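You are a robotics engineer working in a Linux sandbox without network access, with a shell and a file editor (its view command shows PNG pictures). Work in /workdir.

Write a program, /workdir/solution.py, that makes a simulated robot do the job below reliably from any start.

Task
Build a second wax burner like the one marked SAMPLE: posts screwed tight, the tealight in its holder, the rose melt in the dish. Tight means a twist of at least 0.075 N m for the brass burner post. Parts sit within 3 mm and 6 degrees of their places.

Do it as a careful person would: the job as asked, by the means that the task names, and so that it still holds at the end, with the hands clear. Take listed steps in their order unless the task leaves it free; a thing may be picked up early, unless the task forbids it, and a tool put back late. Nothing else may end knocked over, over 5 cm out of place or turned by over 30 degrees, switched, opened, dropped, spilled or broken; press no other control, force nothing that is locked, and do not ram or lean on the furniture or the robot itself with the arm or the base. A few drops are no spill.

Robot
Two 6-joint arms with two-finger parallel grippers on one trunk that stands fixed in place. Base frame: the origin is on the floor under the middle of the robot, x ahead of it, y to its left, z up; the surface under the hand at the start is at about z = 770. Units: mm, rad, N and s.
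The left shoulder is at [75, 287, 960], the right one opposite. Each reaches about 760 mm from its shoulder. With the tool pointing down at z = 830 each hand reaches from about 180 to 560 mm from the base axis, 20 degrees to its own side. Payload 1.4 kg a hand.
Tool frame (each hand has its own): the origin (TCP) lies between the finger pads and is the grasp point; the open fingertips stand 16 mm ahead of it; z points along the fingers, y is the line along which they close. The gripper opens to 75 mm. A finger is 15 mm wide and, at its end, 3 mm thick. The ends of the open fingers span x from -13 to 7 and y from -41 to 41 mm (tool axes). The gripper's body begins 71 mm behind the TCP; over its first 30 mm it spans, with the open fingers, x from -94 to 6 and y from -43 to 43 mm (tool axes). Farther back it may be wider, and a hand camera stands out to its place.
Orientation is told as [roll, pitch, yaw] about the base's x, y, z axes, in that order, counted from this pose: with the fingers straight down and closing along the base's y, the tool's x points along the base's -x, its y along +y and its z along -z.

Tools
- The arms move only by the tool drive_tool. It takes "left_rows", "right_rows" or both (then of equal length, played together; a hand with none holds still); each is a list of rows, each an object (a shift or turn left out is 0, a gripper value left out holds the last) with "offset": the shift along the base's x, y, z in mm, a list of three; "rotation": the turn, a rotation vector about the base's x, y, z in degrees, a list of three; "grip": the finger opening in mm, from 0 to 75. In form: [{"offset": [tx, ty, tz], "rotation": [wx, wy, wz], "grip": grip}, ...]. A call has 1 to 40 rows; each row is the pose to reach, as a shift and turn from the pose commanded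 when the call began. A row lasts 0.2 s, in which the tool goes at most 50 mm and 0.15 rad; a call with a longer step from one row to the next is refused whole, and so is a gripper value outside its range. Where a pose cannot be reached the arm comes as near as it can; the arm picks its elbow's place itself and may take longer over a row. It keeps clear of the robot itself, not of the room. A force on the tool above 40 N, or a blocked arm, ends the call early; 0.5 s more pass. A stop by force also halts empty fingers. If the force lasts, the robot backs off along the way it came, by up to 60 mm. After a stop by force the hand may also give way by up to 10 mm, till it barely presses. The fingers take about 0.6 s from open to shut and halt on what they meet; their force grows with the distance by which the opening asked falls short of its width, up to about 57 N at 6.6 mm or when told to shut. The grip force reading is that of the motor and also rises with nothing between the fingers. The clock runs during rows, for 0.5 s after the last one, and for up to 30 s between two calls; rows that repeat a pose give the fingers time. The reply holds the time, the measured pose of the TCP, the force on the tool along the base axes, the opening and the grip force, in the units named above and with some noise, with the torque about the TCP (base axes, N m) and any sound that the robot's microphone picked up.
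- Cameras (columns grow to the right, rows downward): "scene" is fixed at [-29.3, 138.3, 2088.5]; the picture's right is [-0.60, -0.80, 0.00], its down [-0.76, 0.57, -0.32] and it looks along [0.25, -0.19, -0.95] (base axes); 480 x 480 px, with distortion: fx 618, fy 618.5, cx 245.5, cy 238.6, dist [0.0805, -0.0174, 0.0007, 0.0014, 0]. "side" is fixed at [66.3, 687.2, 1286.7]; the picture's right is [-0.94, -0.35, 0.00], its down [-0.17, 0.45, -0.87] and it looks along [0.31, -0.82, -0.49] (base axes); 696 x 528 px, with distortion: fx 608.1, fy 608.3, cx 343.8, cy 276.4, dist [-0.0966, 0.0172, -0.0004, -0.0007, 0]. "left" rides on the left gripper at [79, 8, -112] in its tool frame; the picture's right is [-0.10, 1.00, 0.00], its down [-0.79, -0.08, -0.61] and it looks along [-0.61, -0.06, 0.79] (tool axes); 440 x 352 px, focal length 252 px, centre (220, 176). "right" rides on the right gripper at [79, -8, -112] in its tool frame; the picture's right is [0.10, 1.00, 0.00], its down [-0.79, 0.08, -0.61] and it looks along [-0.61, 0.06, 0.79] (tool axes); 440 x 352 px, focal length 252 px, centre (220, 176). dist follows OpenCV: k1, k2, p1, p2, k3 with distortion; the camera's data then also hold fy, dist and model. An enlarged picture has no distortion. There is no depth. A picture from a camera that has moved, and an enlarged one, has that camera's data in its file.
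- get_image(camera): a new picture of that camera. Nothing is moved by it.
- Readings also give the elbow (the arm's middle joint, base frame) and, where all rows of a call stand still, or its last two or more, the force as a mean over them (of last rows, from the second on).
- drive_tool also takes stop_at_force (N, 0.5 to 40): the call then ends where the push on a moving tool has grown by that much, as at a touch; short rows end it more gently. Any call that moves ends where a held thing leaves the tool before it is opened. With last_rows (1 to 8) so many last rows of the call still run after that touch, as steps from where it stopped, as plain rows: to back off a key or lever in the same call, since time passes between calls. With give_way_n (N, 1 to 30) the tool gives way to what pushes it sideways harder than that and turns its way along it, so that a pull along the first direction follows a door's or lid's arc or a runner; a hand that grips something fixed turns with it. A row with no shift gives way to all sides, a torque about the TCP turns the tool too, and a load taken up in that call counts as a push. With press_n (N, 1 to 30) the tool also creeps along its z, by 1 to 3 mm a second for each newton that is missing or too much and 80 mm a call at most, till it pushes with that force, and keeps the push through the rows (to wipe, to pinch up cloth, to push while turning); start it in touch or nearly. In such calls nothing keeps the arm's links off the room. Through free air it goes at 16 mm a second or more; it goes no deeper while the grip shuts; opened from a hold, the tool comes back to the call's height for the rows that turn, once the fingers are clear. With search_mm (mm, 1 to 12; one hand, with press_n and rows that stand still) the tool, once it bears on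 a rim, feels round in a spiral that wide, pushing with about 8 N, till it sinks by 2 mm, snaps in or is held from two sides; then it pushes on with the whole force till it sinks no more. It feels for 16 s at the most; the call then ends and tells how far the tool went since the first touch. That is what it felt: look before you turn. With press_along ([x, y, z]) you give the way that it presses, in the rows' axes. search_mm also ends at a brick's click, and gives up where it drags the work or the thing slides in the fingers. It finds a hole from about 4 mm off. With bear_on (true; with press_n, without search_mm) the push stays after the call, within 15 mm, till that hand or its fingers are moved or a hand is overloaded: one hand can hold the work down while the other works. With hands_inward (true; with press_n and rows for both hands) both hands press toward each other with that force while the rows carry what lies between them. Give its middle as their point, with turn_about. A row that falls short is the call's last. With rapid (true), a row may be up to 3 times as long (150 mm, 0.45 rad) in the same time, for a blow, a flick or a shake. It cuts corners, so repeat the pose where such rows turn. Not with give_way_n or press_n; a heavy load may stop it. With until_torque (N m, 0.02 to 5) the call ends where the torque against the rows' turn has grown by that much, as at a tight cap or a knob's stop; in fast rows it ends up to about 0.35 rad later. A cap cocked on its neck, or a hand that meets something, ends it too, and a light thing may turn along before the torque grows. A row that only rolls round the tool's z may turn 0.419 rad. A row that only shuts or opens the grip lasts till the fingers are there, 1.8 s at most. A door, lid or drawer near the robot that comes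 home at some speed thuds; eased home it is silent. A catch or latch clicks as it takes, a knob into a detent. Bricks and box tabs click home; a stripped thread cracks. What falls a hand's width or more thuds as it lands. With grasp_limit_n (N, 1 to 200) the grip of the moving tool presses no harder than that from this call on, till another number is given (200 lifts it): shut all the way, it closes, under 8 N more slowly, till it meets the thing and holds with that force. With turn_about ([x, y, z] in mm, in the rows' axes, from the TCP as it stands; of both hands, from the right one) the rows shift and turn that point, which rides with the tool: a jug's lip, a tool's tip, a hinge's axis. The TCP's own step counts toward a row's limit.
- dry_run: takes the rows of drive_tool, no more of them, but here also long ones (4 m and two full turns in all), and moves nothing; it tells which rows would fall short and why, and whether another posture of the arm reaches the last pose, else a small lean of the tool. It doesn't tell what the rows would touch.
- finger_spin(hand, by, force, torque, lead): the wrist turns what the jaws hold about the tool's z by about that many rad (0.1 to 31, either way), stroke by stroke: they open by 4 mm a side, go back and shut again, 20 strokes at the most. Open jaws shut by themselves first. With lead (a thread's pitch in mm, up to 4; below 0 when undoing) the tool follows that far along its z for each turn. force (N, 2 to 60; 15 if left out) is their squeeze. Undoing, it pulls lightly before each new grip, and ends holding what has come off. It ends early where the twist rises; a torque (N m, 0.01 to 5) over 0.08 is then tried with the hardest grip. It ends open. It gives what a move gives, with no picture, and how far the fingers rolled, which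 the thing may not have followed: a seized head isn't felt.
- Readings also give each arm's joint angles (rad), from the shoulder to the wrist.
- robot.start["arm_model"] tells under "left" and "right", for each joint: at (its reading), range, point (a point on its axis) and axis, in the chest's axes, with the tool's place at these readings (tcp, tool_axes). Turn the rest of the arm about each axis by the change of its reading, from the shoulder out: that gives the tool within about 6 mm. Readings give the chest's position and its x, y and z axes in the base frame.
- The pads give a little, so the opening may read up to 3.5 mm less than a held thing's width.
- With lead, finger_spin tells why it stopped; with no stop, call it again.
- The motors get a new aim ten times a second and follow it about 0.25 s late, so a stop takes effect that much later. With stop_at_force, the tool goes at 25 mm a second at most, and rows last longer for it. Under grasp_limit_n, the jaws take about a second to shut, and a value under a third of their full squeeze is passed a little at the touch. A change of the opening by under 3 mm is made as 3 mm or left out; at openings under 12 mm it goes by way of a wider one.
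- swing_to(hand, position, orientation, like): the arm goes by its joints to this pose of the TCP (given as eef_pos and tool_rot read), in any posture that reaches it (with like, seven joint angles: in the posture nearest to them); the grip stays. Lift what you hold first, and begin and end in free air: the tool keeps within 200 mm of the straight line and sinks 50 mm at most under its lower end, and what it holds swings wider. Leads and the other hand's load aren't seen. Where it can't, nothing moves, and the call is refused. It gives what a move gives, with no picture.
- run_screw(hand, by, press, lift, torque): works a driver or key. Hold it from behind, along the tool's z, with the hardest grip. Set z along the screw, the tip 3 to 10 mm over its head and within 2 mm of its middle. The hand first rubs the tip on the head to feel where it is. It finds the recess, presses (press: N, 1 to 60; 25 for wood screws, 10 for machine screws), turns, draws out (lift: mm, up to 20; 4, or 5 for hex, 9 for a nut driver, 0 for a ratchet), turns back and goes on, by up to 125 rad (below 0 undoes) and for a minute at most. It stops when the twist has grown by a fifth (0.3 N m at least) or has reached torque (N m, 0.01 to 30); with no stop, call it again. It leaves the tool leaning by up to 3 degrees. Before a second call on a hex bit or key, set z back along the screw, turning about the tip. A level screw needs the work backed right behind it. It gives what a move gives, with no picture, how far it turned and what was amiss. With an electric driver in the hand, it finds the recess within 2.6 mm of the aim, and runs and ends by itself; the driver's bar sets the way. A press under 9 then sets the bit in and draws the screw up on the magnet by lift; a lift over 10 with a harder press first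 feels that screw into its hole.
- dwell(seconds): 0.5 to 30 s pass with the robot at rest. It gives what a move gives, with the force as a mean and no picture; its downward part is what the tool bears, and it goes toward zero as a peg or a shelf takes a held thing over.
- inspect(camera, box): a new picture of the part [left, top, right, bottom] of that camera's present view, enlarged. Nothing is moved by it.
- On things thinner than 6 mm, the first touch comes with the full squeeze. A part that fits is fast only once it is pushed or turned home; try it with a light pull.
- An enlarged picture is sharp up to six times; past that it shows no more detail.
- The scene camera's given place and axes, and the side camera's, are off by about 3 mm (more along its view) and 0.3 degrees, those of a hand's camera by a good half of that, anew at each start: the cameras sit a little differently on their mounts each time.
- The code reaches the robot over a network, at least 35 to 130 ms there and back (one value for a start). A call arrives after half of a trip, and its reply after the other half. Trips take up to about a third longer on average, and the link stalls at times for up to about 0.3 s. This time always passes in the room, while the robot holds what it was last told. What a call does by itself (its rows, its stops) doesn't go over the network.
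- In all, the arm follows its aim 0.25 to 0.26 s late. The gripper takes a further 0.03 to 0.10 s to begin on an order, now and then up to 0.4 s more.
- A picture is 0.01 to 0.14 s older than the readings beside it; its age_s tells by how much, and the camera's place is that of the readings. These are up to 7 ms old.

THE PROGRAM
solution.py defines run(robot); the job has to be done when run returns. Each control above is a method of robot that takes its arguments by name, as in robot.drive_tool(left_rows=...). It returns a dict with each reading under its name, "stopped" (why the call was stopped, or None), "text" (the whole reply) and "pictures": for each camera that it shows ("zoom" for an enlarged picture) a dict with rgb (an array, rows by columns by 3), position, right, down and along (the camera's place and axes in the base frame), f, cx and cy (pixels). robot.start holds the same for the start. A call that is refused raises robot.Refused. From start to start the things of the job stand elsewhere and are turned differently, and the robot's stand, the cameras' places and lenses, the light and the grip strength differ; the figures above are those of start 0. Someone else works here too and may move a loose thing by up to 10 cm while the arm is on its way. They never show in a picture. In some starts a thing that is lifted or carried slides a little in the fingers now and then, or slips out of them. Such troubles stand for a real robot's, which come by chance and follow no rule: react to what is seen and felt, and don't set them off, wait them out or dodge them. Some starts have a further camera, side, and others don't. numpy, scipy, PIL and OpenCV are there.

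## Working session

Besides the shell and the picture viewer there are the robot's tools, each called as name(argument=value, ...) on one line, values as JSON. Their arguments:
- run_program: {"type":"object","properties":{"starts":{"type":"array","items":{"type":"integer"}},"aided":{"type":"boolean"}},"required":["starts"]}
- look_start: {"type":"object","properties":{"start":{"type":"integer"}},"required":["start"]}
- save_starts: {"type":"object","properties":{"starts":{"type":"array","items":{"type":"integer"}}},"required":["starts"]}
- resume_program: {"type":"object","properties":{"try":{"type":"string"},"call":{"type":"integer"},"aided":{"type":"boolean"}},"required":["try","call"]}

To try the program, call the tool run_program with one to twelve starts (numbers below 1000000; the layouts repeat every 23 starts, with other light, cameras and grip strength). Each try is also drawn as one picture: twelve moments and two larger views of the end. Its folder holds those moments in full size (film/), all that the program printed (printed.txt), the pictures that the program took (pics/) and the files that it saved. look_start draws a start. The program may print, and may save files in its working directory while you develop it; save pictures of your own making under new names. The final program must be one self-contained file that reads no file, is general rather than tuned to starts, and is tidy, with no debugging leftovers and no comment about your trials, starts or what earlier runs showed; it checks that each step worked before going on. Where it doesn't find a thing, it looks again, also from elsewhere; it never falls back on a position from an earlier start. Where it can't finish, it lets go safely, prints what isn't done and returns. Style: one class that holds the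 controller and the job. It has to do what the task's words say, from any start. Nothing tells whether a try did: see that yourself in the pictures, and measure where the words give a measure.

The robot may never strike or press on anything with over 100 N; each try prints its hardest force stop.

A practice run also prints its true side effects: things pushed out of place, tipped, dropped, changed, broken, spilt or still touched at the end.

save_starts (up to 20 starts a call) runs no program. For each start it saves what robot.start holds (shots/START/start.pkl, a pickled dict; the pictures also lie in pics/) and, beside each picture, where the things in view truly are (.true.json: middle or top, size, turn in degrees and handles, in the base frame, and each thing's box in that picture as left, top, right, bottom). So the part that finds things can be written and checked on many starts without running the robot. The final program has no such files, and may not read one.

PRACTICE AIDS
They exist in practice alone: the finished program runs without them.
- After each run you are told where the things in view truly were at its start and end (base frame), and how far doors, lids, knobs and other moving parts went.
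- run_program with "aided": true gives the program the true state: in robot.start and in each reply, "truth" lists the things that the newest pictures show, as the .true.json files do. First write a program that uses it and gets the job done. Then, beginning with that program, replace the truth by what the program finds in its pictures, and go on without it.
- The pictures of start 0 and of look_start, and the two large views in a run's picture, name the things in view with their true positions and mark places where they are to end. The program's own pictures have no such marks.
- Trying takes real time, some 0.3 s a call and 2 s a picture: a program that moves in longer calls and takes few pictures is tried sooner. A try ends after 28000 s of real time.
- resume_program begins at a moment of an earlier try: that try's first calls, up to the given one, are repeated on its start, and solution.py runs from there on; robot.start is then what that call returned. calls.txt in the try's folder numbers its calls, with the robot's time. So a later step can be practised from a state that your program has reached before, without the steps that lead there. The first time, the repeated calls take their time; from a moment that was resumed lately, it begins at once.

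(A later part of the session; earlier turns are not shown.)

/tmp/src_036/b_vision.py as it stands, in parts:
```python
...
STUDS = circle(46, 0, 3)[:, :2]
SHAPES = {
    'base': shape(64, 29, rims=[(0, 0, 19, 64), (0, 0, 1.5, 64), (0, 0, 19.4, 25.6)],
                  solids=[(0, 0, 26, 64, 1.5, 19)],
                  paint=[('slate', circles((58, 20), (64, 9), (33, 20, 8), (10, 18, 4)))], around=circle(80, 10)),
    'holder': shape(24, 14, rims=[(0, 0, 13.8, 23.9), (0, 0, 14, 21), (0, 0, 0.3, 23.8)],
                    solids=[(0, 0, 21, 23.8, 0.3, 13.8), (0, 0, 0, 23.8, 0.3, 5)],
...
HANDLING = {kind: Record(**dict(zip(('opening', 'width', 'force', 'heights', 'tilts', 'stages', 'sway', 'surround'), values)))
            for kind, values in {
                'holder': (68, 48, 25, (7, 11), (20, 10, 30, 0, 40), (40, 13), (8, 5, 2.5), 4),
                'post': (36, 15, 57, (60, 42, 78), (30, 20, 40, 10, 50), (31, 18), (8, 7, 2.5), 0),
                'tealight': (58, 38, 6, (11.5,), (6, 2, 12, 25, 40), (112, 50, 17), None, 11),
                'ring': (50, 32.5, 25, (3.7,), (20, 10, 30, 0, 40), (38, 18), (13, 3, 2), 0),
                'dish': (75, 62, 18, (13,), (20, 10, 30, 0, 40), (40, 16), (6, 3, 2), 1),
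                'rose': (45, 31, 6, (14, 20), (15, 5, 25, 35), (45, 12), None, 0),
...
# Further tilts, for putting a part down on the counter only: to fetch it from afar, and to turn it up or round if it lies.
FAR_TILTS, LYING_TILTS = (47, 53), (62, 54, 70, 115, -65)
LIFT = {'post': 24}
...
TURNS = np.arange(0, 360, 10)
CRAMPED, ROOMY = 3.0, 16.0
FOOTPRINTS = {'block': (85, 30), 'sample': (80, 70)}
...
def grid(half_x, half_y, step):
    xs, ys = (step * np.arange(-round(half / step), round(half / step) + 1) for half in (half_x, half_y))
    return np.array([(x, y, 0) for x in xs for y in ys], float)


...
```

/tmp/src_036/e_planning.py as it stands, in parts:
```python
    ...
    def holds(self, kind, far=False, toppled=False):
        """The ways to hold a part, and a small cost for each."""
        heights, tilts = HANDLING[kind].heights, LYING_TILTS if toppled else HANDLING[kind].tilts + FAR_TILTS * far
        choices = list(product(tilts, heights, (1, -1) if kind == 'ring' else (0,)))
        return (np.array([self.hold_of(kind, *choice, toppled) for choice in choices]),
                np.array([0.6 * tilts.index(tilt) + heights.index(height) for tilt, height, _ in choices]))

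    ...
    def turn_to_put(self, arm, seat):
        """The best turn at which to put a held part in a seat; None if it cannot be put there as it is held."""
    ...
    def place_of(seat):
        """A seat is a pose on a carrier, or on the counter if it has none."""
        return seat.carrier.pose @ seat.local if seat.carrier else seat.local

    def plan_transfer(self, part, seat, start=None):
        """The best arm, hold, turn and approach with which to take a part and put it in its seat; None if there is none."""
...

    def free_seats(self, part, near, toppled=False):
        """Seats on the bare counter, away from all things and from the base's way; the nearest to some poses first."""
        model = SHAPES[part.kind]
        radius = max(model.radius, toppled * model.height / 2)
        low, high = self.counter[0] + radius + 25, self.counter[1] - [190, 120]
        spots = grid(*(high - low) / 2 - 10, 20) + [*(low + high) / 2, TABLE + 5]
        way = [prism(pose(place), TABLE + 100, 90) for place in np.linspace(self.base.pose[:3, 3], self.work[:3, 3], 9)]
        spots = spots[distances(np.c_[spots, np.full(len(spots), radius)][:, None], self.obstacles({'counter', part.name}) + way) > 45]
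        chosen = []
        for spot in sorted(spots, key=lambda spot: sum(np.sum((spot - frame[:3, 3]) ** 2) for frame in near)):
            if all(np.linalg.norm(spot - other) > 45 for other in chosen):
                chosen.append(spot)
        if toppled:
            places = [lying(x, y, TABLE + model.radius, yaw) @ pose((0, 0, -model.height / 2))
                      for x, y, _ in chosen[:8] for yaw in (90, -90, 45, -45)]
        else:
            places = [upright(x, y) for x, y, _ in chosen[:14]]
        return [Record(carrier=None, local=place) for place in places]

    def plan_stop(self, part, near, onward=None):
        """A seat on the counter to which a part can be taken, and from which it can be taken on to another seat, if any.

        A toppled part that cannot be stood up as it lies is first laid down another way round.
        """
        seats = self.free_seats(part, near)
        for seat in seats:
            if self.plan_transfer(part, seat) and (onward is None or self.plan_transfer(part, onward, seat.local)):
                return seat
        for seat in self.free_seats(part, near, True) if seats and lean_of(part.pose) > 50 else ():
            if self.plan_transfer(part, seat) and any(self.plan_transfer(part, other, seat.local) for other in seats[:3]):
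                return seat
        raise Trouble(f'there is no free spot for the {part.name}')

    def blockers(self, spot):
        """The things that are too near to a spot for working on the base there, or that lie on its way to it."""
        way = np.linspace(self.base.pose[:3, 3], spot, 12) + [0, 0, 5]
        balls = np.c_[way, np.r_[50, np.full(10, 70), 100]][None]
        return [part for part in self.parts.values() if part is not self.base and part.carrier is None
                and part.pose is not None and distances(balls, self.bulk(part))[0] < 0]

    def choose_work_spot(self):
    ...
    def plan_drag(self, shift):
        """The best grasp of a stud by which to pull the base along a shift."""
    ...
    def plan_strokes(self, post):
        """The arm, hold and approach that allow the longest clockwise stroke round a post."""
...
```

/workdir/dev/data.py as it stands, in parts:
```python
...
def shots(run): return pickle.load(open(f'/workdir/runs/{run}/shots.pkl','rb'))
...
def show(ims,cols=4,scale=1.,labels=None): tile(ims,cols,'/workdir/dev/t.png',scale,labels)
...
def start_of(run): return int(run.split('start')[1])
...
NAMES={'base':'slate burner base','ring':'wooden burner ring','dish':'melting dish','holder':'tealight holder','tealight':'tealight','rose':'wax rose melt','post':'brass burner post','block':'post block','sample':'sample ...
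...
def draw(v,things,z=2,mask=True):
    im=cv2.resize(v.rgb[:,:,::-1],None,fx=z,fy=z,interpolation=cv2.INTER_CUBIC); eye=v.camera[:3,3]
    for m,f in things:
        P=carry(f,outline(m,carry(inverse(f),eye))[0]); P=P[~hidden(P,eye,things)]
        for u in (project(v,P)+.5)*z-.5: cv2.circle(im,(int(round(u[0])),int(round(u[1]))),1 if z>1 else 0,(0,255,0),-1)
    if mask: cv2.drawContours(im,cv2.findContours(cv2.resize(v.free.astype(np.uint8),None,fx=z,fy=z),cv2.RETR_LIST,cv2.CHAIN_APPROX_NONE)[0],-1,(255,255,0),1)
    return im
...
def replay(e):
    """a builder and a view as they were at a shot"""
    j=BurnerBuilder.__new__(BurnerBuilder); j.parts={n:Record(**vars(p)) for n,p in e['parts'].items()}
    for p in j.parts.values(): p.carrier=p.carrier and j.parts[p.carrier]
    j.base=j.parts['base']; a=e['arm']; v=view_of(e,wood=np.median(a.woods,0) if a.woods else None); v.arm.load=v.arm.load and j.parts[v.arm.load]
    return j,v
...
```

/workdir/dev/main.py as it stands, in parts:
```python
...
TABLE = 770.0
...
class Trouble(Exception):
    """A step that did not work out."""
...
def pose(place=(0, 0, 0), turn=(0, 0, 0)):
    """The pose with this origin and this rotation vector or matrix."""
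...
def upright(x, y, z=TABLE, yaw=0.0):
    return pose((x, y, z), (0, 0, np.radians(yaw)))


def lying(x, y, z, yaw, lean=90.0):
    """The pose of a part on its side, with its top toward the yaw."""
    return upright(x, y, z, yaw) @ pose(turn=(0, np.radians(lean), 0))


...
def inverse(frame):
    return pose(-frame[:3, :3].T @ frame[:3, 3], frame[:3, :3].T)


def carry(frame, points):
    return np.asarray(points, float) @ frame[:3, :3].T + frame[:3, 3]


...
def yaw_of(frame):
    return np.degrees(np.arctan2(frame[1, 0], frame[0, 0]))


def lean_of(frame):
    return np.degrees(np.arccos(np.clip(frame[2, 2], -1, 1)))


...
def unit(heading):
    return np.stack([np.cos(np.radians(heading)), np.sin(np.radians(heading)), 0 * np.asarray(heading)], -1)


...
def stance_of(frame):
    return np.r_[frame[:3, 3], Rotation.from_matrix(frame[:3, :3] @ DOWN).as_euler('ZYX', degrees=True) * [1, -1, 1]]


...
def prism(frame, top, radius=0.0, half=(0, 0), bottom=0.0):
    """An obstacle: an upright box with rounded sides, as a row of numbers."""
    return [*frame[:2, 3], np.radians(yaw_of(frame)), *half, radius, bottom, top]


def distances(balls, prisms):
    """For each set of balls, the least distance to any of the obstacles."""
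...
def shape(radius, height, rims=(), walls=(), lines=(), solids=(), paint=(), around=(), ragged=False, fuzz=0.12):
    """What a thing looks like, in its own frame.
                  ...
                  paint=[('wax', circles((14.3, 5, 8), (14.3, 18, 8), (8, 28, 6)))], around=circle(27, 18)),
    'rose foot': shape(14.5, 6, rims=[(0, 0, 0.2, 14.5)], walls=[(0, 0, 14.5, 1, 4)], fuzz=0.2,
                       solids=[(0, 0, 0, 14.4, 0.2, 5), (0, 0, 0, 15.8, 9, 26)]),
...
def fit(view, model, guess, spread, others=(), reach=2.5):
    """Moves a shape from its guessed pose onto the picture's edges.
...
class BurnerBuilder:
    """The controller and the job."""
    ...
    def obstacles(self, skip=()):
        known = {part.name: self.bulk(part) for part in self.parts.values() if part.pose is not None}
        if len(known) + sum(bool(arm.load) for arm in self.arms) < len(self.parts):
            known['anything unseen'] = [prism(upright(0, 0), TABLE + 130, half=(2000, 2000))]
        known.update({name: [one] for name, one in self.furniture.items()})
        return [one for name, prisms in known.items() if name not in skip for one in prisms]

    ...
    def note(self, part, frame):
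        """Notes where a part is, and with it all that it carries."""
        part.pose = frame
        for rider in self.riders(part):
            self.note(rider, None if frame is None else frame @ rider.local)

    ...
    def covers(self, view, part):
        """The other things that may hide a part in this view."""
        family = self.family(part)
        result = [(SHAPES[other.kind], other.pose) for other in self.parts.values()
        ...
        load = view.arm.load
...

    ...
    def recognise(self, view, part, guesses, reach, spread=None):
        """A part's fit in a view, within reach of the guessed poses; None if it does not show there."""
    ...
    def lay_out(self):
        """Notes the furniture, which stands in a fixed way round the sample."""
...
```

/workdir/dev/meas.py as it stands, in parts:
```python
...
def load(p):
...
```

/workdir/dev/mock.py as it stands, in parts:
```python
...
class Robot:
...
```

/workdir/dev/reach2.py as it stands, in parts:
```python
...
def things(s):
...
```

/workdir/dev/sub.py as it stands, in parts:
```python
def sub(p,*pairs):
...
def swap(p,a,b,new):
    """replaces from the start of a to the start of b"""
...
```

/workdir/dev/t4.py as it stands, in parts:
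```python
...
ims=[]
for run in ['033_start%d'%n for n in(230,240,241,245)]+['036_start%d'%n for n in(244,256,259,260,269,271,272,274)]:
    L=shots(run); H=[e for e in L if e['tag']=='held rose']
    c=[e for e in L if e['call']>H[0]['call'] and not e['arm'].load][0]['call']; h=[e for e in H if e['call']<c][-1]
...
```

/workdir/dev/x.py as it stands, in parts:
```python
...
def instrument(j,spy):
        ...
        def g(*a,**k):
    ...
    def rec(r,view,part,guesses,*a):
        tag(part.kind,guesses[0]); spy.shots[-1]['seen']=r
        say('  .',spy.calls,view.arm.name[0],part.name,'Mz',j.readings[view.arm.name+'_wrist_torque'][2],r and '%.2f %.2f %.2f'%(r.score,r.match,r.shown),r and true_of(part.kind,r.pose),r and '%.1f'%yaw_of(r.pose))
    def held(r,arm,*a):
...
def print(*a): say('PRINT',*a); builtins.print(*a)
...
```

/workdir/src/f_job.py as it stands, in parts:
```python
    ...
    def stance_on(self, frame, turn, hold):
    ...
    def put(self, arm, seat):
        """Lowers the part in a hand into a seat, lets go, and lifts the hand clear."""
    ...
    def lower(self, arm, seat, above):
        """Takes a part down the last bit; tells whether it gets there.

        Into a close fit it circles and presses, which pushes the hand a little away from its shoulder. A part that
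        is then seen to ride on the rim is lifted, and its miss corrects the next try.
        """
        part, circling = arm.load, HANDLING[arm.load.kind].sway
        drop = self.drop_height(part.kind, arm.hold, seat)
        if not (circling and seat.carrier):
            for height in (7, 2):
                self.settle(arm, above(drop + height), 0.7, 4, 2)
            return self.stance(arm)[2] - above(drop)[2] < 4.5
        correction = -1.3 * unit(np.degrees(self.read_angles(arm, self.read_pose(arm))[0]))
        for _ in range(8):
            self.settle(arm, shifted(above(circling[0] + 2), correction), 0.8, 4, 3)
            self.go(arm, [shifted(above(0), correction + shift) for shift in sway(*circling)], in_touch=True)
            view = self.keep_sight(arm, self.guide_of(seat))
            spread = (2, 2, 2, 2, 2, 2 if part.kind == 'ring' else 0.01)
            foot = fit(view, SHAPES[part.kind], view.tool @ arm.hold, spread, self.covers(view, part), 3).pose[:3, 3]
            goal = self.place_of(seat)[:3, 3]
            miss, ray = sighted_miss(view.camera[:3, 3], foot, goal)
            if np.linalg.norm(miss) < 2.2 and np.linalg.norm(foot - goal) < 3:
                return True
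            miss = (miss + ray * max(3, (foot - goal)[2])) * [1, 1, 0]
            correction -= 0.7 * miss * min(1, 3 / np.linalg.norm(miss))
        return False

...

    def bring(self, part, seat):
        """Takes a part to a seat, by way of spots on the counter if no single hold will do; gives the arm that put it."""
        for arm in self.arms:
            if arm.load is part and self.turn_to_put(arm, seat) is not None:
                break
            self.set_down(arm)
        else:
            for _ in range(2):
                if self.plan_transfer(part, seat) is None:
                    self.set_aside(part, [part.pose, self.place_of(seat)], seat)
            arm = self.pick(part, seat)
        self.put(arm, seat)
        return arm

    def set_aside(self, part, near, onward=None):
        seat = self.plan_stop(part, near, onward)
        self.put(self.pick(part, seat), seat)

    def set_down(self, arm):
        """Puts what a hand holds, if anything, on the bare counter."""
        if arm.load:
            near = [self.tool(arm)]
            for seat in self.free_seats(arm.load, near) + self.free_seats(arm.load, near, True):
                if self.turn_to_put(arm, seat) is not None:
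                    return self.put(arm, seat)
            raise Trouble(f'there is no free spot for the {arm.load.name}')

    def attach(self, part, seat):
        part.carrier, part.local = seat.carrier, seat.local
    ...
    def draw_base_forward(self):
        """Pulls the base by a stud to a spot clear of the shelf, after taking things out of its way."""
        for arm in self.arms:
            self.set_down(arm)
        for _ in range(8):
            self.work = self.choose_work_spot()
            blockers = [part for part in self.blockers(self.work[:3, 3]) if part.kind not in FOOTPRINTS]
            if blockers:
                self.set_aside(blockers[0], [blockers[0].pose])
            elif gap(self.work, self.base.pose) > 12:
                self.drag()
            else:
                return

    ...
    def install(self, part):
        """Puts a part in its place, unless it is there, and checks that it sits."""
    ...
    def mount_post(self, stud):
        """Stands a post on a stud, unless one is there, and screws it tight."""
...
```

```bash
cd /workdir/dev; cat > mklay.py <<'E'
from data import *
from reach2 import things
lay={}
for n in range(23):
    d={}
    for t in things(n):
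        for k,nm in NAMES.items():
            if t['name']==nm and k!='post': d[k]=(*t['centre'][:2],t['yaw']+(90 if k in('base','ring','sample') else 0))
    if len(d)<8:
        for p in sorted(glob.glob('/workdir/runs/0[13]*_start*')):
            run=os.path.basename(p)
            if start_of(run)%23==n and os.path.exists(p+'/shots.pkl'):
                for e in shots(run)[:120]:
                    for t in e.get('truth') or []:
                        for k,nm in NAMES.items():
                            if t['name']==nm and k!='post' and k not in d: d[k]=(*t['centre'][:2],t['yaw']+(90 if k in('base','ring','sample') else 0))
            if len(d)==8: break
    lay[n]=d; print(n,len(d),{k:tuple(int(x) for x in v[:2]) for k,v in d.items()})
pickle.dump(lay,open('lay.pkl','wb'))
E
python3 mklay.py; nproc
```

```text
0 8 {'base': (434, -13), 'holder': (306, -214), 'tealight': (335, -394), 'ring': (435, -230), 'dish': (305, 49), 'rose': (361, 286), 'block': (565, 45), 'sample': (632, -230)}
1 8 {'base': (470, 59), 'holder': (396, -128), 'tealight': (553, -251), 'ring': (523, -111), 'dish': (453, 200), 'rose': (371, 374), 'block': (611, 266), 'sample': (682, -130)}
2 8 {'base': (528, -26), 'holder': (325, -178), 'tealight': (323, -16), 'ring': (438, -205), 'dish': (346, 99), 'rose': (594, 184), 'block': (434, 208), 'sample': (632, -230)}
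3 8 {'base': (405, 9), 'holder': (547, 82), 'tealight': (339, -244), 'ring': (462, -147), 'dish': (336, 205), 'rose': (472, 370), 'block': (449, 193), 'sample': (632, -180)}
4 8 {'base': (497, 5), 'holder': (367, 73), 'tealight': (367, -3), 'ring': (442, -246), 'dish': (371, 165), 'rose': (285, 173), 'block': (511, 245), 'sample': (632, -180)}
5 8 {'base': (448, 0), 'holder': (517, -400), 'tealight': (537, -143), 'ring': (411, -234), 'dish': (579, 120), 'rose': (699, 149), 'block': (432, 210), 'sample': (682, -230)}
6 8 {'base': (446, 18), 'holder': (407, -330), 'tealight': (331, -119), 'ring': (455, -199), 'dish': (306, 176), 'rose': (547, 321), 'block': (432, 229), 'sample': (632, -180)}
7 8 {'base': (480, 51), 'holder': (310, -96), 'tealight': (355, -219), 'ring': (465, -156), 'dish': (337, 78), 'rose': (433, 419), 'block': (434, 262), 'sample': (632, -130)}
8 8 {'base': (412, -28), 'holder': (284, -23), 'tealight': (319, -313), 'ring': (404, -193), 'dish': (561, -73), 'rose': (443, 163), 'sample': (632, -230), 'block': (556, 150)}
9 8 {'base': (421, -89), 'holder': (458, -203), 'tealight': (564, -108), 'ring': (437, -359), 'dish': (452, 56), 'rose': (300, 66), 'block': (563, 54), 'sample': (632, -280)}
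10 8 {'base': (421, -38), 'holder': (501, 97), 'tealight': (391, -188), 'ring': (517, -235), 'dish': (409, 98), 'rose': (393, 225), 'block': (638, 132), 'sample': (682, -230)}
11 8 {'base': (416, -45), 'holder': (561, -99), 'tealight': (349, -153), 'ring': (440, -261), 'dish': (301, 86), 'rose': (327, 189), 'block': (477, 152), 'sample': (632, -230)}
12 8 {'base': (406, 24), 'holder': (299, 14), 'tealight': (345, -314), 'ring': (379, -146), 'dish': (392, 185), 'rose': (372, 282), 'block': (584, 188), 'sample': (632, -180)}
13 8 {'base': (547, 29), 'holder': (699, 17), 'tealight': (470, -273), 'ring': (581, -215), 'dish': (463, -151), 'rose': (649, 271), 'block': (520, 226), 'sample': (782, -180)}
14 8 {'base': (587, -173), 'holder': (438, -73), 'tealight': (398, -218), 'ring': (439, -342), 'dish': (319, 2), 'rose': (402, 156), 'sample': (632, -330), 'block': (485, 100)}
15 8 {'base': (546, -92), 'holder': (377, -115), 'tealight': (321, -371), 'ring': (364, -252), 'dish': (331, 74), 'rose': (523, 38), 'block': (425, 139), 'sample': (632, -280)}
16 8 {'base': (339, -46), 'holder': (513, -97), 'tealight': (309, -249), 'ring': (429, -226), 'dish': (344, 110), 'rose': (342, 199), 'block': (537, 104), 'sample': (632, -230)}
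17 8 {'base': (568, 46), 'holder': (399, 20), 'tealight': (378, -220), 'ring': (506, -175), 'dish': (373, 150), 'rose': (591, 345), 'block': (446, 298), 'sample': (682, -130)}
18 8 {'base': (425, -53), 'holder': (318, -264), 'tealight': (318, -191), 'ring': (434, -220), 'dish': (283, -4), 'rose': (512, 223), 'block': (365, 198), 'sample': (632, -230)}
19 8 {'base': (461, 45), 'holder': (333, 82), 'tealight': (436, -245), 'ring': (444, -103), 'dish': (322, -5), 'rose': (457, 387), 'sample': (632, -180), 'block': (408, 215)}
20 8 {'base': (489, 27), 'holder': (356, -85), 'tealight': (320, -164), 'ring': (434, -264), 'dish': (324, 155), 'rose': (335, 325), 'block': (482, 258), 'sample': (632, -180)}
21 8 {'base': (504, -67), 'holder': (378, 92), 'tealight': (349, -174), 'ring': (504, -319), 'dish': (354, -63), 'rose': (387, 246), 'block': (514, 124), 'sample': (682, -280)}
22 8 {'base': (409, 25), 'holder': (330, -137), 'tealight': (302, -26), 'ring': (407, -271), 'dish': (465, -132), 'rose': (364, 219), 'block': (448, 213), 'sample': (632, -180)}
2
```

```bash
cd /workdir/dev; cat > /tmp/e.py <<'E'
from sub import *
B='/workdir/src/b_vision.py'; P='/workdir/src/e_planning.py'; J='/workdir/src/f_job.py'
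sub(B,("(6, 2, 12, 25, 40), (112","(6, 2, 12), (112"),
 ("'dish': (75, 62, 18, (13,), (20, 10, 30, 0, 40), (40, 16), (6, 3, 2), 1)","'dish': (75, 62, 18, (15,), (20, 10, 30, 0, 40), (40, 16), (6, 3, 2), 11.4)"),
 ("FAR_TILTS, LYING_TILTS = (47, 53),","FAR_TILTS, LYING_TILTS = (25, 40, 47, 53),"),
 ("CRAMPED, ROOMY = 3.0, 16.0","CRAMPED, ROOMY, FAIR = 3.0, 16.0, 17.0"))
sub(P,("""        heights, tilts = HANDLING[kind].heights, LYING_TILTS if toppled else HANDLING[kind].tilts + FAR_TILTS * far
""","""        heights, tilts = HANDLING[kind].heights, HANDLING[kind].tilts
        tilts = LYING_TILTS if toppled else tilts + tuple(tilt for tilt in FAR_TILTS * far if tilt > max(tilts))
"""))
swap(P,"    def free_seats(self","    def blockers(self",'''    def free_seats(self, part, near, toppled=False):
        """Seats on the bare counter, away from all things and from the base's way; roomy ones near some poses first."""
        model = SHAPES[part.kind]
        radius = max(model.radius, toppled * model.height / 2)
        low, high = self.counter[0] + radius + 15, self.counter[1] - [170, 120]
        spots = grid(*(high - low) / 2 - 10, 20) + [*(low + high) / 2, TABLE + 5]
        way = [prism(pose(place), TABLE + 100, 90) for place in np.linspace(self.base.pose[:3, 3], self.work[:3, 3], 9)]
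        room = distances(np.c_[spots, np.full(len(spots), radius)][:, None], self.obstacles({'counter', part.name}) + way)
        costs = sum(np.sum((spots - frame[:3, 3]) ** 2, 1) for frame in near) + (10 * (45 - room).clip(0)) ** 2
        chosen = []
        for number in np.argsort(costs):
            if room[number] > 20 and all(np.linalg.norm(spots[number] - other) > 45 for other in chosen):
                chosen.append(spots[number])
        if toppled:
            places = [lying(x, y, TABLE + model.radius, yaw) @ pose((0, 0, -model.height / 2))
                      for x, y, _ in chosen[:8] for yaw in (90, -90, 45, -45)]
        else:
            places = [upright(x, y) for x, y, _ in chosen[:18]]
        return [Record(carrier=None, local=place) for place in places]

    def plan_stop(self, part, near, onward, least):
        """A seat on the counter to which a part can be taken, and on from there to another seat, if any, with a least merit.

        A toppled part that cannot be stood up as it lies is first laid down another way round.
        """
        def merit(*transfer):
            plan = self.plan_transfer(part, *transfer)
            return plan.merit if plan else -np.inf

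        seats = self.free_seats(part, near)
        for wanted in (max(least, FAIR), least):
            for seat in seats:
                if (onward is None or merit(onward, seat.local) > wanted) and merit(seat) > wanted:
                    return seat
        for seat in self.free_seats(part, near, True) if seats and lean_of(part.pose) > 50 else ():
            if merit(seat) > least and any(merit(other, seat.local) > least for other in seats[:3]):
                return seat
        return None

''')
swap(J,"    def bring(self","    def set_down(self",'''    def bring(self, part, seat):
        """Takes a part to a seat, by way of spots on the counter where no single hold does well; gives the arm that put it.

        A part that is still held after a setback goes on as it is; after the next one it is taken anew.
        """
        for arm in self.arms:
            if arm.load is part and len(self.setbacks) % 2 and self.turn_to_put(arm, seat) is not None:
                break
            self.set_down(arm)
        else:
            for _ in range(2):
                plan = self.plan_transfer(part, seat)
                if plan and (plan.merit > FAIR or part.kind == 'post'):
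                    break
                if not self.set_aside(part, [part.pose, self.place_of(seat)], seat, plan.merit + 6 if plan else -np.inf):
                    break
            arm = self.pick(part, seat)
        self.put(arm, seat)
        return arm

    def set_aside(self, part, near, onward=None, least=-np.inf):
        """Moves a part to a free spot on the counter; tells whether there is one."""
        seat = self.plan_stop(part, near, onward, least)
        if seat:
            self.put(self.pick(part, seat), seat)
        return bool(seat)

''')
sub(J,("""            if blockers:
                self.set_aside(blockers[0], [blockers[0].pose])
""","""            if blockers:
                if not any(self.set_aside(part, [part.pose]) for part in sorted(blockers, key=lambda part: -SHAPES[part.kind].radius)):
                    raise Trouble(f'there is no free spot for the {blockers[0].name}')
"""),
("""            goal = self.place_of(seat)[:3, 3]
""","""            goal = self.place_of(seat)[:3, 3] + [0, 0, max(0, drop - 1)]
"""))
E
PYTHONPATH=. python3 /tmp/e.py; ./mk job
cat > plantest.py <<'E'
from data import *
import mock,time
LAY=pickle.load(open('/workdir/dev/lay.pkl','rb'))
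def setup(n,rng=None):
    j=BurnerBuilder(mock.Robot(n))
    for k,(x,y,yaw) in LAY[n].items(): j.parts[k].pose=upright(x,y,770,yaw)
    j.find_camera_mount=lambda a:None; j.search=lambda *a,**k:None; j.calibrate=lambda *a:True
    j.note(j.parts['block'],j.parts['block'].pose); j.lay_out()
    if rng is not None:
        for a in j.arms: a.errors=rng.normal(size=11)*np.r_[np.radians([0.4, 0.5, 0.7, 2.5, 2.5, 2.5]), 6, 6, 3, np.radians([0.3, 0.5])]
    return j
def simulate(n,seed=None):
    rng=None if seed is None else np.random.default_rng(seed+1000*n)
    t0=time.time(); j=setup(n,rng); out=[f'{n:2d}']
    def nudge(p):
        if rng is None or p.carrier or rng.random()>.15: return
        for _ in range(30):
            q=p.pose[:3,3]+rng.uniform(30,100)*unit(rng.uniform(0,360))
            if q[0]>j.counter[0,0]+SHAPES[p.kind].radius+5 and distances(np.r_[q+[0,0,5],SHAPES[p.kind].radius][None,None],j.obstacles({'counter',p.name}))[0]>15:
                j.note(p,upright(*q[:2],770,yaw_of(p.pose))); out.append(f'*{p.name[:2]}{q[:2].astype(int)}'); return
    def pick(p,seat):
        pl=j.plan_transfer(p,seat)
        if pl is None: raise Trouble(f'{p.name}:NONE')
        s=j.stance_on(p.pose,pl.turn,pl.hold); out.append(f'{"" if seat.carrier else "~"}{p.name[:2]}:{pl.arm.name[0]}{s[4]:.0f}/{pl.merit:.0f}')
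        p.carrier,p.local=seat.carrier,seat.local; j.note(p,j.place_of(seat)); return pl.arm
    def drag():
        sh=(j.work-j.base.pose)[:3,3]; pl=j.plan_drag(sh); out.append(f'drag{j.work[:2,3].astype(int)}:{pl.arm.name[0]}/{pl.merit:.0f}'); j.note(j.base,pose(sh)@j.base.pose)
    def screw(p,stud):
        pl=j.plan_strokes(p); out.append(f'({pl.arm.name[0]}{pl.stroke})')
        if rng is not None: j.note(j.base,p.pose@upright(0,0,0,-rng.uniform(0,25))@inverse(p.local))
    j.pick,j.put,j.drag,j.screw,j.sits=pick,lambda *a:None,drag,screw,lambda *a:True
    try:
        j.draw_base_forward(); nudge(j.parts['holder']); j.install(j.parts['holder'])
        for stud in STUDS: j.mount_post(stud)
        for name in('tealight','ring','dish','rose'): nudge(j.parts[name]); j.install(j.parts[name])
    except Trouble as e: out.append('FAIL '+str(e)+str(j.base.pose[:2,3].round())+'%.0f'%yaw_of(j.base.pose))
    print(*out,'%.0fs'%(time.time()-t0),flush=True); return j
if __name__=='__main__':
    for a in sys.argv[1:]: simulate(*map(int,a.split(':')))
E
export OMP_NUM_THREADS=1; (python3 plantest.py 13 $(seq 0 2 22) > /tmp/p1.txt &  python3 plantest.py 1 3 5 7 9 11 15 17 19 21 > /tmp/p2.txt; wait); cat /tmp/p1.txt /tmp/p2.txt
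```

```text
2009 solution.py
13 ~di:r20/32 ~te:r6/32 FAIL there is no free spot for the ring[547.  29.]-56 2s
 0 drag[355 -80]:r/52 ho:r20/32 po:l50/27 (l140) po:r50/26 (l140) po:r50/25 (r140) te:r2/21 ri:r-0/28 di:l20/29 ro:l15/32 14s
 2 ~te:l6/31 drag[355 -40]:l/52 ho:l20/32 po:r30/29 (r140) po:l30/31 (l140) po:l30/30 (l140) te:l6/20 ri:r-0/28 di:l20/30 ro:l35/27 19s
 4 ~te:r6/32 drag[355 -60]:l/45 ho:r20/32 po:l40/29 (l140) po:l40/23 (r140) po:l50/26 (r140) te:r2/22 ri:r-0/28 di:l20/30 ro:r15/32 16s
 6 drag[355  40]:l/45 ho:r20/32 po:l20/28 (r140) po:l30/31 (l140) po:l30/30 (l140) te:r2/21 ri:r-0/26 di:l20/30 ro:l35/29 17s
 8 drag[355  80]:r/52 ho:r20/32 po:r40/25 (l140) po:l50/27 (l140) po:l50/22 (r140) ~te:r6/32 te:l2/21 ri:r-0/27 di:r30/25 ro:l15/31 14s
10 drag[385 -60]:l/51 ho:l20/32 po:r50/24 (r140) po:l50/26 (l140) po:l50/20 (r140) te:r2/21 ri:r-0/28 di:l20/30 ro:l15/32 11s
12 ~ho:l20/31 drag[335  20]:r/43 ho:l30/31 po:l50/23 (r140) po:l50/26 (l140) po:l50/22 (l140) te:r2/21 ri:r-0/29 di:l20/29 ro:l15/32 15s
14 ~di:l20/32 ~ho:r20/32 drag[ 355 -100]:r/42 ho:r20/32 po:r30/27 (r140) po:l40/29 (l140) po:r30/30 (r140) te:r2/21 ri:r-0/28 di:r20/30 ro:r25/31 19s
16 ho:r20/31 po:l40/28 (l140) po:r50/27 (l140) po:r50/24 (r140) te:r2/21 ri:r-0/29 di:l20/29 ro:l15/32 12s
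18 ~di:r30/31 drag[355 -60]:l/52 ho:r20/31 po:l30/31 (l140) po:r30/31 (l140) po:r30/29 (r140) te:r2/21 ri:r-0/28 di:l20/29 ro:l25/29 19s
20 ~di:l20/32 drag[355  60]:r/47 ho:l20/32 po:r50/26 (r140) po:l30/30 (l140) po:l30/29 (l140) te:r6/19 ri:r-0/28 di:l20/30 ro:l15/32 17s
22 ~te:l6/32 drag[355  40]:r/46 ho:r20/32 po:l30/29 (r140) po:l30/31 (l140) po:l30/29 (l140) te:l2/21 ri:r-0/29 di:r20/28 ro:l15/32 22s
 1 drag[385  80]:r/50 ho:r20/32 po:l50/27 (l140) po:l50/21 (l140) po:l50/26 (l140) ~te:r40/29 te:l2/20 ri:r20/25 di:l20/30 ro:l15/32 12s
 3 drag[335  20]:l/51 ho:r40/29 po:r30/30 (l140) po:l30/29 (r140) po:l30/31 (l140) te:r2/22 ri:r-0/28 di:l20/29 ro:l15/30 17s
 5 drag[385 -60]:r/47 ho:r20/32 po:l30/31 (l140) po:r40/27 (r140) po:l30/30 (l140) te:r2/12 ri:r-0/30 di:l30/27 ~ro:l53/27 ro:l35/30 17s
 7 ~di:l20/32 drag[355  60]:r/49 ho:l20/32 po:l30/30 (l140) po:l20/27 (r140) po:l30/31 (l130) te:r6/19 ri:r10/26 di:l20/30 ro:l15/32 20s
 9 drag[355 -80]:l/42 ho:r20/32 po:l50/24 (r140) po:l50/27 (l140) po:r50/26 (r140) ~te:r53/28 te:r2/7 ri:r-0/29 di:l20/29 ro:r15/32 14s
11 ~te:r6/32 drag[355 -60]:r/44 ho:l40/28 po:l30/28 (r140) po:l30/30 (l140) po:r50/28 (r140) te:r2/22 ri:r-0/28 di:r20/30 ro:l15/32 16s
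15 ~ho:r30/31 drag[355 -80]:r/50 ho:r30/31 po:l30/30 (r140) po:l30/31 (l140) po:r30/30 (r140) te:r2/22 ri:r-0/30 di:r20/30 ro:l25/29 20s
17 ~ho:l30/30 drag[385 -60]:r/51 ho:l30/30 po:l20/30 (l140) po:r50/26 (r140) po:l30/31 (l140) te:r2/21 ri:r-0/29 di:l20/31 ro:l35/29 18s
19 ~di:r20/32 ~ho:l20/32 drag[335  20]:l/45 ho:l20/32 po:r30/29 (r140) po:l30/31 (l140) po:l30/29 (r140) te:r2/20 ri:r-0/27 di:l20/29 ro:l25/31 22s
21 ~di:r20/32 drag[385 -60]:l/52 ho:r20/32 po:l30/30 (r140) po:l30/30 (l140) po:r30/28 (r140) te:r2/21 ri:r-0/28 di:r20/30 ro:l15/32 17sTraceback (most recent call last):
  File "/tmp/e.py", line 3, in <module>
    sub(B,("(6, 2, 12, 25, 40), (112","(6, 2, 12), (112"),
    ~~~^^^^^^^^^^^^^^^^^^^^^^^^^^^^^^^^^^^^^^^^^^^^^^^^^^^
     ("'dish': (75, 62, 18, (13,), (20, 10, 30, 0, 40), (40, 16), (6, 3, 2), 1)","'dish': (75, 62, 18, (15,), (20, 10, 30, 0, 40), (40, 16), (6, 3, 2), 11.4)"),
     ^^^^^^^^^^^^^^^^^^^^^^^^^^^^^^^^^^^^^^^^^^^^^^^^^^^^^^^^^^^^^^^^^^^^^^^^^^^^^^^^^^^^^^^^^^^^^^^^^^^^^^^^^^^^^^^^^^^^^^^^^^^^^^^^^^^^^^^^^^^^^^^^^^^^^^^^^^^
     ("FAR_TILTS, LYING_TILTS = (47, 53),","FAR_TILTS, LYING_TILTS = (25, 40, 47, 53),"),
     ^^^^^^^^^^^^^^^^^^^^^^^^^^^^^^^^^^^^^^^^^^^^^^^^^^^^^^^^^^^^^^^^^^^^^^^^^^^^^^^^^^^^
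     ("CRAMPED, ROOMY = 3.0, 16.0","CRAMPED, ROOMY, FAIR = 3.0, 16.0, 17.0"))
     ^^^^^^^^^^^^^^^^^^^^^^^^^^^^^^^^^^^^^^^^^^^^^^^^^^^^^^^^^^^^^^^^^^^^^^^^
  File "/workdir/dev/sub.py", line 2, in sub
    p='/workdir/src/'+p; s=open(p).read()
                           ~~~~^^^
FileNotFoundError: [Errno 2] No such file or directory: '/workdir/src//workdir/src/b_vision.py'
```

```bash
cd /workdir/dev; cat sub.py; sed -i "s#/workdir/src/##g" /tmp/e.py; PYTHONPATH=. python3 /tmp/e.py; ./mk job; export OMP_NUM_THREADS=1; (python3 plantest.py 13 5 9 1 13:1 13:2 13:3 > /tmp/p1.txt &  python3 plantest.py 8 5:1 5:2 9:1 9:2 10:1 1:1 > /tmp/p2.txt; wait); cat /tmp/p1.txt /tmp/p2.txt
```

```text
def sub(p,*pairs):
    p='/workdir/src/'+p; s=open(p).read()
    for a,b in pairs:
        assert s.count(a)==1,(p,a,s.count(a)); s=s.replace(a,b)
    open(p,'w').write(s)
def swap(p,a,b,new):
    """replaces from the start of a to the start of b"""
    p='/workdir/src/'+p; s=open(p).read(); assert s.count(a)==1,(a,s.count(a)); i=s.index(a); j=s.index(b,i) if b else len(s)
    open(p,'w').write(s[:i]+new+s[j:])
2026 solution.py
13 ~ri:r-0/26 ~di:r20/32 ~te:r40/30 drag[ 485 -220]:r/45 ~ho:l53/27 ho:r30/31 po:r50/26 (r140) po:l50/27 (r140) po:l50/27 (r140) ~te:r53/28 te:r2/20 ri:r30/25 di:r20/30 ~ro:l35/30 ro:r35/30 13s
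 5 drag[385 -60]:r/47 ho:r20/32 po:l30/31 (l140) po:r40/27 (r140) po:l30/30 (l140) ~te:r40/29 te:r2/20 ri:r-0/30 di:l30/28 ~ro:l53/26 ro:l35/30 15s
 9 drag[355 -80]:l/42 ho:r20/32 po:l50/24 (r140) po:l50/27 (l140) po:r50/26 (r140) ~te:r53/28 te:r2/20 ri:r-0/29 di:l20/30 ro:r15/32 10s
 1 drag[385  80]:r/50 ho:r20/32 po:l50/27 (l140) po:l50/21 (l140) po:l50/26 (l140) ~te:r40/29 te:l2/20 ri:r20/25 di:l20/31 ro:l15/32 10s
13 ~ri:r-0/26 ~di:r20/32 ~te:r40/30 drag[ 485 -220]:r/45 ~ho:l53/28 ho:r30/31 po:r50/26 (r140) po:l50/24 (r140) po:l40/29 (r130) ~te:r53/28 te:r2/21 ri:r20/26 di:r20/31 ~ro:l35/30 ro:r35/30 13s
13 ~ri:r-0/26 ~di:r20/32 ~te:r40/30 drag[ 485 -220]:r/45 *ho[768  -4] FAIL holder:NONE[ 485. -220.]-56 16s
13 ~ri:r-0/26 ~di:r20/32 ~te:r40/30 drag[ 485 -220]:r/45 ~ho:l53/28 ho:r30/31 po:r50/26 (r140) po:l50/25 (r140) po:l40/29 (r140) ~te:r53/27 te:r2/19 ri:r20/26 di:r20/31 ~ro:l35/30 ro:r35/30 12s
 8 drag[355  80]:r/52 ho:r20/32 po:r40/25 (l140) po:l50/27 (l140) po:l50/22 (r140) ~te:r6/32 te:l2/21 ri:r-0/27 di:r30/25 ro:l15/31 12s
 5 drag[385 -60]:r/47 ho:r20/32 po:l30/31 (l140) po:r40/27 (r140) po:l30/30 (r140) ~te:r40/29 te:r2/21 ri:r-0/30 di:l30/27 ~ro:l53/26 ro:l35/30 15s
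 5 drag[385 -60]:r/47 ho:r20/32 po:l30/31 (l140) po:r50/27 (r140) po:l30/30 (r140) ~te:r40/29 te:r2/20 ri:r-0/27 di:l30/27 ~ro:l53/26 ro:l35/30 14s
 9 drag[355 -80]:l/42 ho:r20/32 po:l50/24 (r140) po:l50/27 (l140) po:l50/26 (l140) ~te:r47/29 te:r2/17 ri:r-0/29 di:l20/31 ro:r15/32 11s
 9 drag[355 -80]:l/42 ho:r20/32 po:l50/24 (r140) po:l50/27 (l140) po:r50/26 (l140) ~te:r53/28 te:r2/17 ri:r-0/29 di:l20/32 ro:r15/32 11s
10 drag[385 -60]:l/51 ho:l20/32 po:r50/24 (r140) po:l50/26 (l140) po:l50/20 (r140) te:r2/21 ri:r-0/27 *di[393 127] di:l20/31 ro:l25/31 10s
 1 drag[385  80]:r/50 ho:r20/32 po:l50/27 (l140) po:l50/21 (r140) po:l50/26 (l140) ~te:r40/29 te:l2/19 *ri[481 -71] ri:l-0/26 di:l30/26 *ro[410 412] ro:l15/32 10s
```

```bash
cd /workdir/dev; python3 t4.py; ./lg ../runs/036_start271 | grep -n -A14 "put  *\|install rose" | tail -42
```

```text
230 tilt 15 est-true at stage [ 4.5  0.4 -2.9] end rose-dish [0. 0.] rose-ring [ 2.2 -0.5] dish local [ 1.  -0.1] true [ 2.2 -0.5]
240 tilt 15 est-true at stage [-0.  -0.7  1.4] end rose-dish [-0.1  1.4] rose-ring [1.3 1.5] dish local [0.5 0.2] true [1.4 0.1]
241 tilt 15 est-true at stage [-1.   0.5  2.6] end rose-dish [-1.3 -1.5] rose-ring [ 0.7 -0.7] dish local [0.8 0.5] true [2.1 0.8]
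245 tilt 35 est-true at stage [0.6 0.2 1.5] end rose-dish [1.2 1.6] rose-ring [1.4 0.2] dish local [-0.1 -0.5] true [ 0.2 -1.4]
244 tilt 16 est-true at stage [0.2 0.2 1.3] end rose-dish [0. 0.] rose-ring [ 0.8 -0.6] dish local [ 0.4 -0.2] true [ 0.8 -0.6]
256 tilt 15 est-true at stage [0.2 0.6 1.2] end rose-dish [-0.8 -0.6] rose-ring [-0.1 -1.4] dish local [ 0.3 -0.2] true [ 0.6 -0.8]
259 tilt 35 est-true at stage [-1.2  0.1  2.6] end rose-dish [ 2.1 -0.9] rose-ring [ 2.7 -1.7] dish local [ 0.5 -0.5] true [ 0.6 -0.8]
260 tilt 15 est-true at stage [-0.5  0.3  2.2] end rose-dish [2.2 0.5] rose-ring [2.2 0.5] dish local [ 0.4 -0.5] true [0. 0.]
269 tilt 15 est-true at stage [ 0.1 -0.1  1.3] end rose-dish [ 0.3 -1.4] rose-ring [ 1.6 -1.1] dish local [ 0.6 -0.1] true [1.4 0.3]
271 tilt 25 est-true at stage [-0.3  0.9  1.1] end rose-dish [ 0.8 -0.7] rose-ring [ 0.1 -1.4] dish local [-0.4 -0.1] true [-0.7 -0.8]
272 tilt 25 est-true at stage [-1.4 -0.2  2.6] end rose-dish [ 1.4 -0. ] rose-ring [1.5 1.4] dish local [-0.4  1. ] true [0.  1.4]
274 tilt 15 est-true at stage [-1.1  0.3  2.1] end rose-dish [-1.4 -0. ] rose-ring [0. 0.] dish local [ 0.4 -0.2] true [1.4 0. ]
[{'name': 'wax rose melt', 'centre': [385.0, -51.0, 896.0], 'size': [33.0, 32.0, 34.0], 'yaw': 107.0, 'tilt': 0, 'foot_top_z': [879.0, 913.0]}]
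447- . 763 r base Mz -0.01 0.76 0.76 0.84 [-0.7 1.1 0.6] -57.9
--
459:782 1703s put left seat:ring
460- ~ 785 z945 [-0.7 -0.2 -1.6] [0.1, -0.9, 0.5]
461- . 786 l ring Mz 0.04 0.65 0.65 0.65 [-0.1 1.5 0. ] -57.5
462- h 787 dish [ 6.7 0. 29.3] ax [-0.34 -0. -0.94] m0.71 lean 0.5 [ 1.2 1.1 -0.9] open 61.1
463- ~ 792 z945 [-0.1 0.4 -0.2] [0.2, 0, 0.7]
464- ~ 794 z921 [ 0. -0.6 1.3] [3.1, -3, 0]
465- . 795 l ring Mz -0.03 0.74 0.74 0.64 [0. 1.8 0.1] -57.4
466- h 796 dish [ 6.7 -0.1 29.3] ax [-0.34 -0. -0.94] m0.72 lean 0.2 [0.9 0.8 0.4] open 61.1
467- ~ 799 z921 [ 0. -0.2 0.3] [-1.2, 1.7, -1.1]
468- ~ 802 z913 [-0.7 -0.2 0.4] [-0.9, 0.3, -1.4]
469- . 804 l ring Mz 0.02 0.73 0.73 0.64 [-0.3 0.3 0.2] -57.5
470- press 804 miss [-1.1 1. ] off [-1. 0.8 -0.2] m0.76 true [ -2. 1. 887.]
471- lower 804 True [ 0.3 0.8 -0.5] drop 0.0 [-1.5, -0.4, -1.1]
472- ~ 807 z909 [ 0.1 -1. -0.1] [-0.1, 0.9, -0.9]
473- . 809 l ring Mz 0.02 0.53 0.53 0.90 [-1.3 1.6 0.5] -57.3
--
476:810 1749s install rose
477-810 1749s pick rose seat:dish
478- . 813 l rose Mz 0.03 0.82 0.98 1.00 [-0.5 1.2 0.2] -0.0
479- ~ 815 z815 [ 0.5 0.2 -0.8] [1.5, 0.1, 0.3]
480- . 816 l rose Mz 0.02 0.69 0.98 1.00 [-0.7 1.2 0.1] -0.0
481- ~ 819 z799 [0.4 0.2 0.4] [-0.1, 0.1, 0.4]
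482- plan left [509. 225. 800. -10. 25. -0.] [-34. 6. 38.] 29 
483- clasp 820 rose 31.4
484- h 824 rose [ 8. 0.2 26.1] ax [-0.42 -0. -0.91] m1.00 lean 0.3 [-0.3 1.5 1. ] open 31.4
485:824 1773s put left seat:dish
486- ~ 826 z952 [ 0.5 0.2 -0.1] [0.8, -0.6, 1]
487- . 827 l ring Mz -0.03 0.55 0.55 0.75 [-1.5 0.8 -0.1] -58.7
488- h 828 rose [ 8. 0.1 26. ] ax [-0.42 -0. -0.91] m0.98 lean 1.1 [ 0.7 -0. 0.6] open 31.4
489- ~ 829 z951 [ 0. -0.1 -1. ] [0.3, 1.6, 0.1]
490- ~ 830 z918 [0.3 0.3 1.8] [0.5, -1.3, 0.9]
491- . 831 l ring Mz 0.03 0.54 0.54 0.77 [-0.3 0.8 -0.2] -57.4
492- h 832 rose [ 8. 0.1 25.8] ax [-0.42 -0. -0.91] m1.00 lean 0.9 [1.3 1.3 1.1] open 31.4
493- ~ 834 z918 [-0.4 -0.2 -0.2] [-1.1, 1.6, 0.8]
494- ~ 838 z913 [-0.1 -0.7 -0.2] [0.7, -2.1, 0.1]
495- ~ 842 z908 [ 0.5 -0.9 1.2] [0.9, -0.2, 0.5]
496- lower 842 True [ 0.4 -0.8 3.2] drop 0.0 [0.9, -0.2, 0.5]
497- ~ 846 z910 [-0.1 -1.1 0.5] [0.6, -0.3, 0.4]
498- . 850 l ring Mz 0.01 None None None
499-850 !!! measure_seat Trouble(the ring is not where it was)
```

```bash
cd /workdir/dev; cat > t5.py <<'E'
from data import *
ims=[]
for run in ['036_start%d'%n for n in(244,256,259,260,269,271,272,274)]:
    L=shots(run); H=[e for e in L if e['tag']=='held rose']
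    e=[e for e in L if e['call']>H[0]['call'] and not e['arm'].load][0]
    j,v=replay(e); hd=stance_of(v.tool); A=np.array([unit(hd[3]),unit(hd[3]+90),[0,0,1]])
    T=lambda e,k:np.array([t['centre'] for t in e['truth'] if t['name']==NAMES[k]][0])
    d,r=j.parts['dish'],j.parts['rose']
    s=j.recognise(v,d,[d.pose],9); j.note(d,s.pose)
    f=fit(v,SHAPES['rose'],r.pose,(2,2,.3,1,1,.01),j.covers(v,r),3)
    foot=SHAPES['rose foot']; SHAPES['rose foot']=shape(1,1,rims=[(0,0,500,1)]); g=fit(v,SHAPES['rose'],r.pose,(2,2,.3,1,1,.01),j.covers(v,r),3); SHAPES['rose foot']=foot
    mid=lambda P:carry(P,(0,0,17))
    print(run[-3:],'%.2f %.2f'%(s.score,s.shown),'meas',(A@(mid(f.pose)-s.pose[:3,3]))[:2].round(1),'%.2f'%f.match,'sil',(A@(mid(g.pose)-s.pose[:3,3]))[:2].round(1),'true',(A@(T(e,'rose')-T(e,'dish')))[:2].round(1),end=' | held: ')
    for h in [x for x in L if H[0]['call']<x['call']<e['call'] and x['tag']=='ring']:
        jj,vv=replay(h); dd=jj.parts['dish']; s2=jj.recognise(vv,dd,[dd.pose],9); P=h['seen'].pose@dd.local if h.get('seen') else dd.pose
        A2=np.array([unit(stance_of(vv.tool)[3]),unit(stance_of(vv.tool)[3]+90),[0,0,1]])
        print(s2 and ('%.2f %.2f'%(s2.score,s2.shown),(A2@(s2.pose-P)[:3,3]).round(1)),end='')
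    print()
    ims.append(draw(v,[(SHAPES['rose'],g.pose),(SHAPES['dish'],s.pose)],1,False))
show(ims,4)
E
python3 t5.py
```

```text
244 0.90 1.00 meas [ 0.4 -0.2] 0.54 sil [ 0.4 -0.2] true [0. 0.] | held: ('0.74 0.85', array([-0.2,  0.2,  0.5]))('0.86 0.67', array([0. , 0.1, 0.3]))
256 0.80 1.00 meas [ 0.7 -0.9] 0.67 sil [ 0.7 -0.9] true [-0.7 -0.7] | held: ('0.72 0.87', array([-0.1, -0.1,  0.3]))('0.85 0.66', array([-0.1, -0. ,  0.4]))
259 0.85 1.00 meas [ 3.9 -0.7] 0.69 sil [ 4.8 -0.7] true [ 2.1 -0.7] | held: ('0.78 0.87', array([-0.7,  0.3,  0.3]))('0.83 0.65', array([-0.8,  0.2,  0.5]))
260 0.77 1.00 meas [2.5 0.3] 0.74 sil [3.3 0.1] true [2.1 0.7] | held: ('0.69 0.87', array([-0.3,  0.4,  0.6]))('0.78 0.70', array([0.1, 0.3, 0.2]))
269 0.83 1.00 meas [ 2.1 -1.2] 0.65 sil [ 2.1 -1.2] true [ 0.4 -1.4] | held: ('0.75 0.86', array([-0.2,  0. ,  0.4]))('0.89 0.67', array([ 0.2, -0.1,  0.1]))
271 0.90 1.00 meas [ 2.5 -0.6] 0.61 sil [ 2.5 -0.6] true [ 0.7 -0.7] | held: ('0.72 0.86', array([-0.1, -0. ,  0. ]))('0.83 0.62', array([-1. , -0.1,  0.1]))
272 0.85 1.00 meas [2.3 0.4] 0.72 sil [3.  0.4] true [1.4 0. ] | held: ('0.74 0.87', array([-0.3, -0.2,  0.2]))('0.86 0.61', array([-0.5, -0.2,  0.4]))
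274 0.91 1.00 meas [1.1 0.2] 0.61 sil [1.1 0.2] true [-1.4 -0. ] | held: ('0.75 0.83', array([-0.5,  0.5,  0.6]))('0.79 0.67', array([-0.2,  0.4,  0.5]))
```

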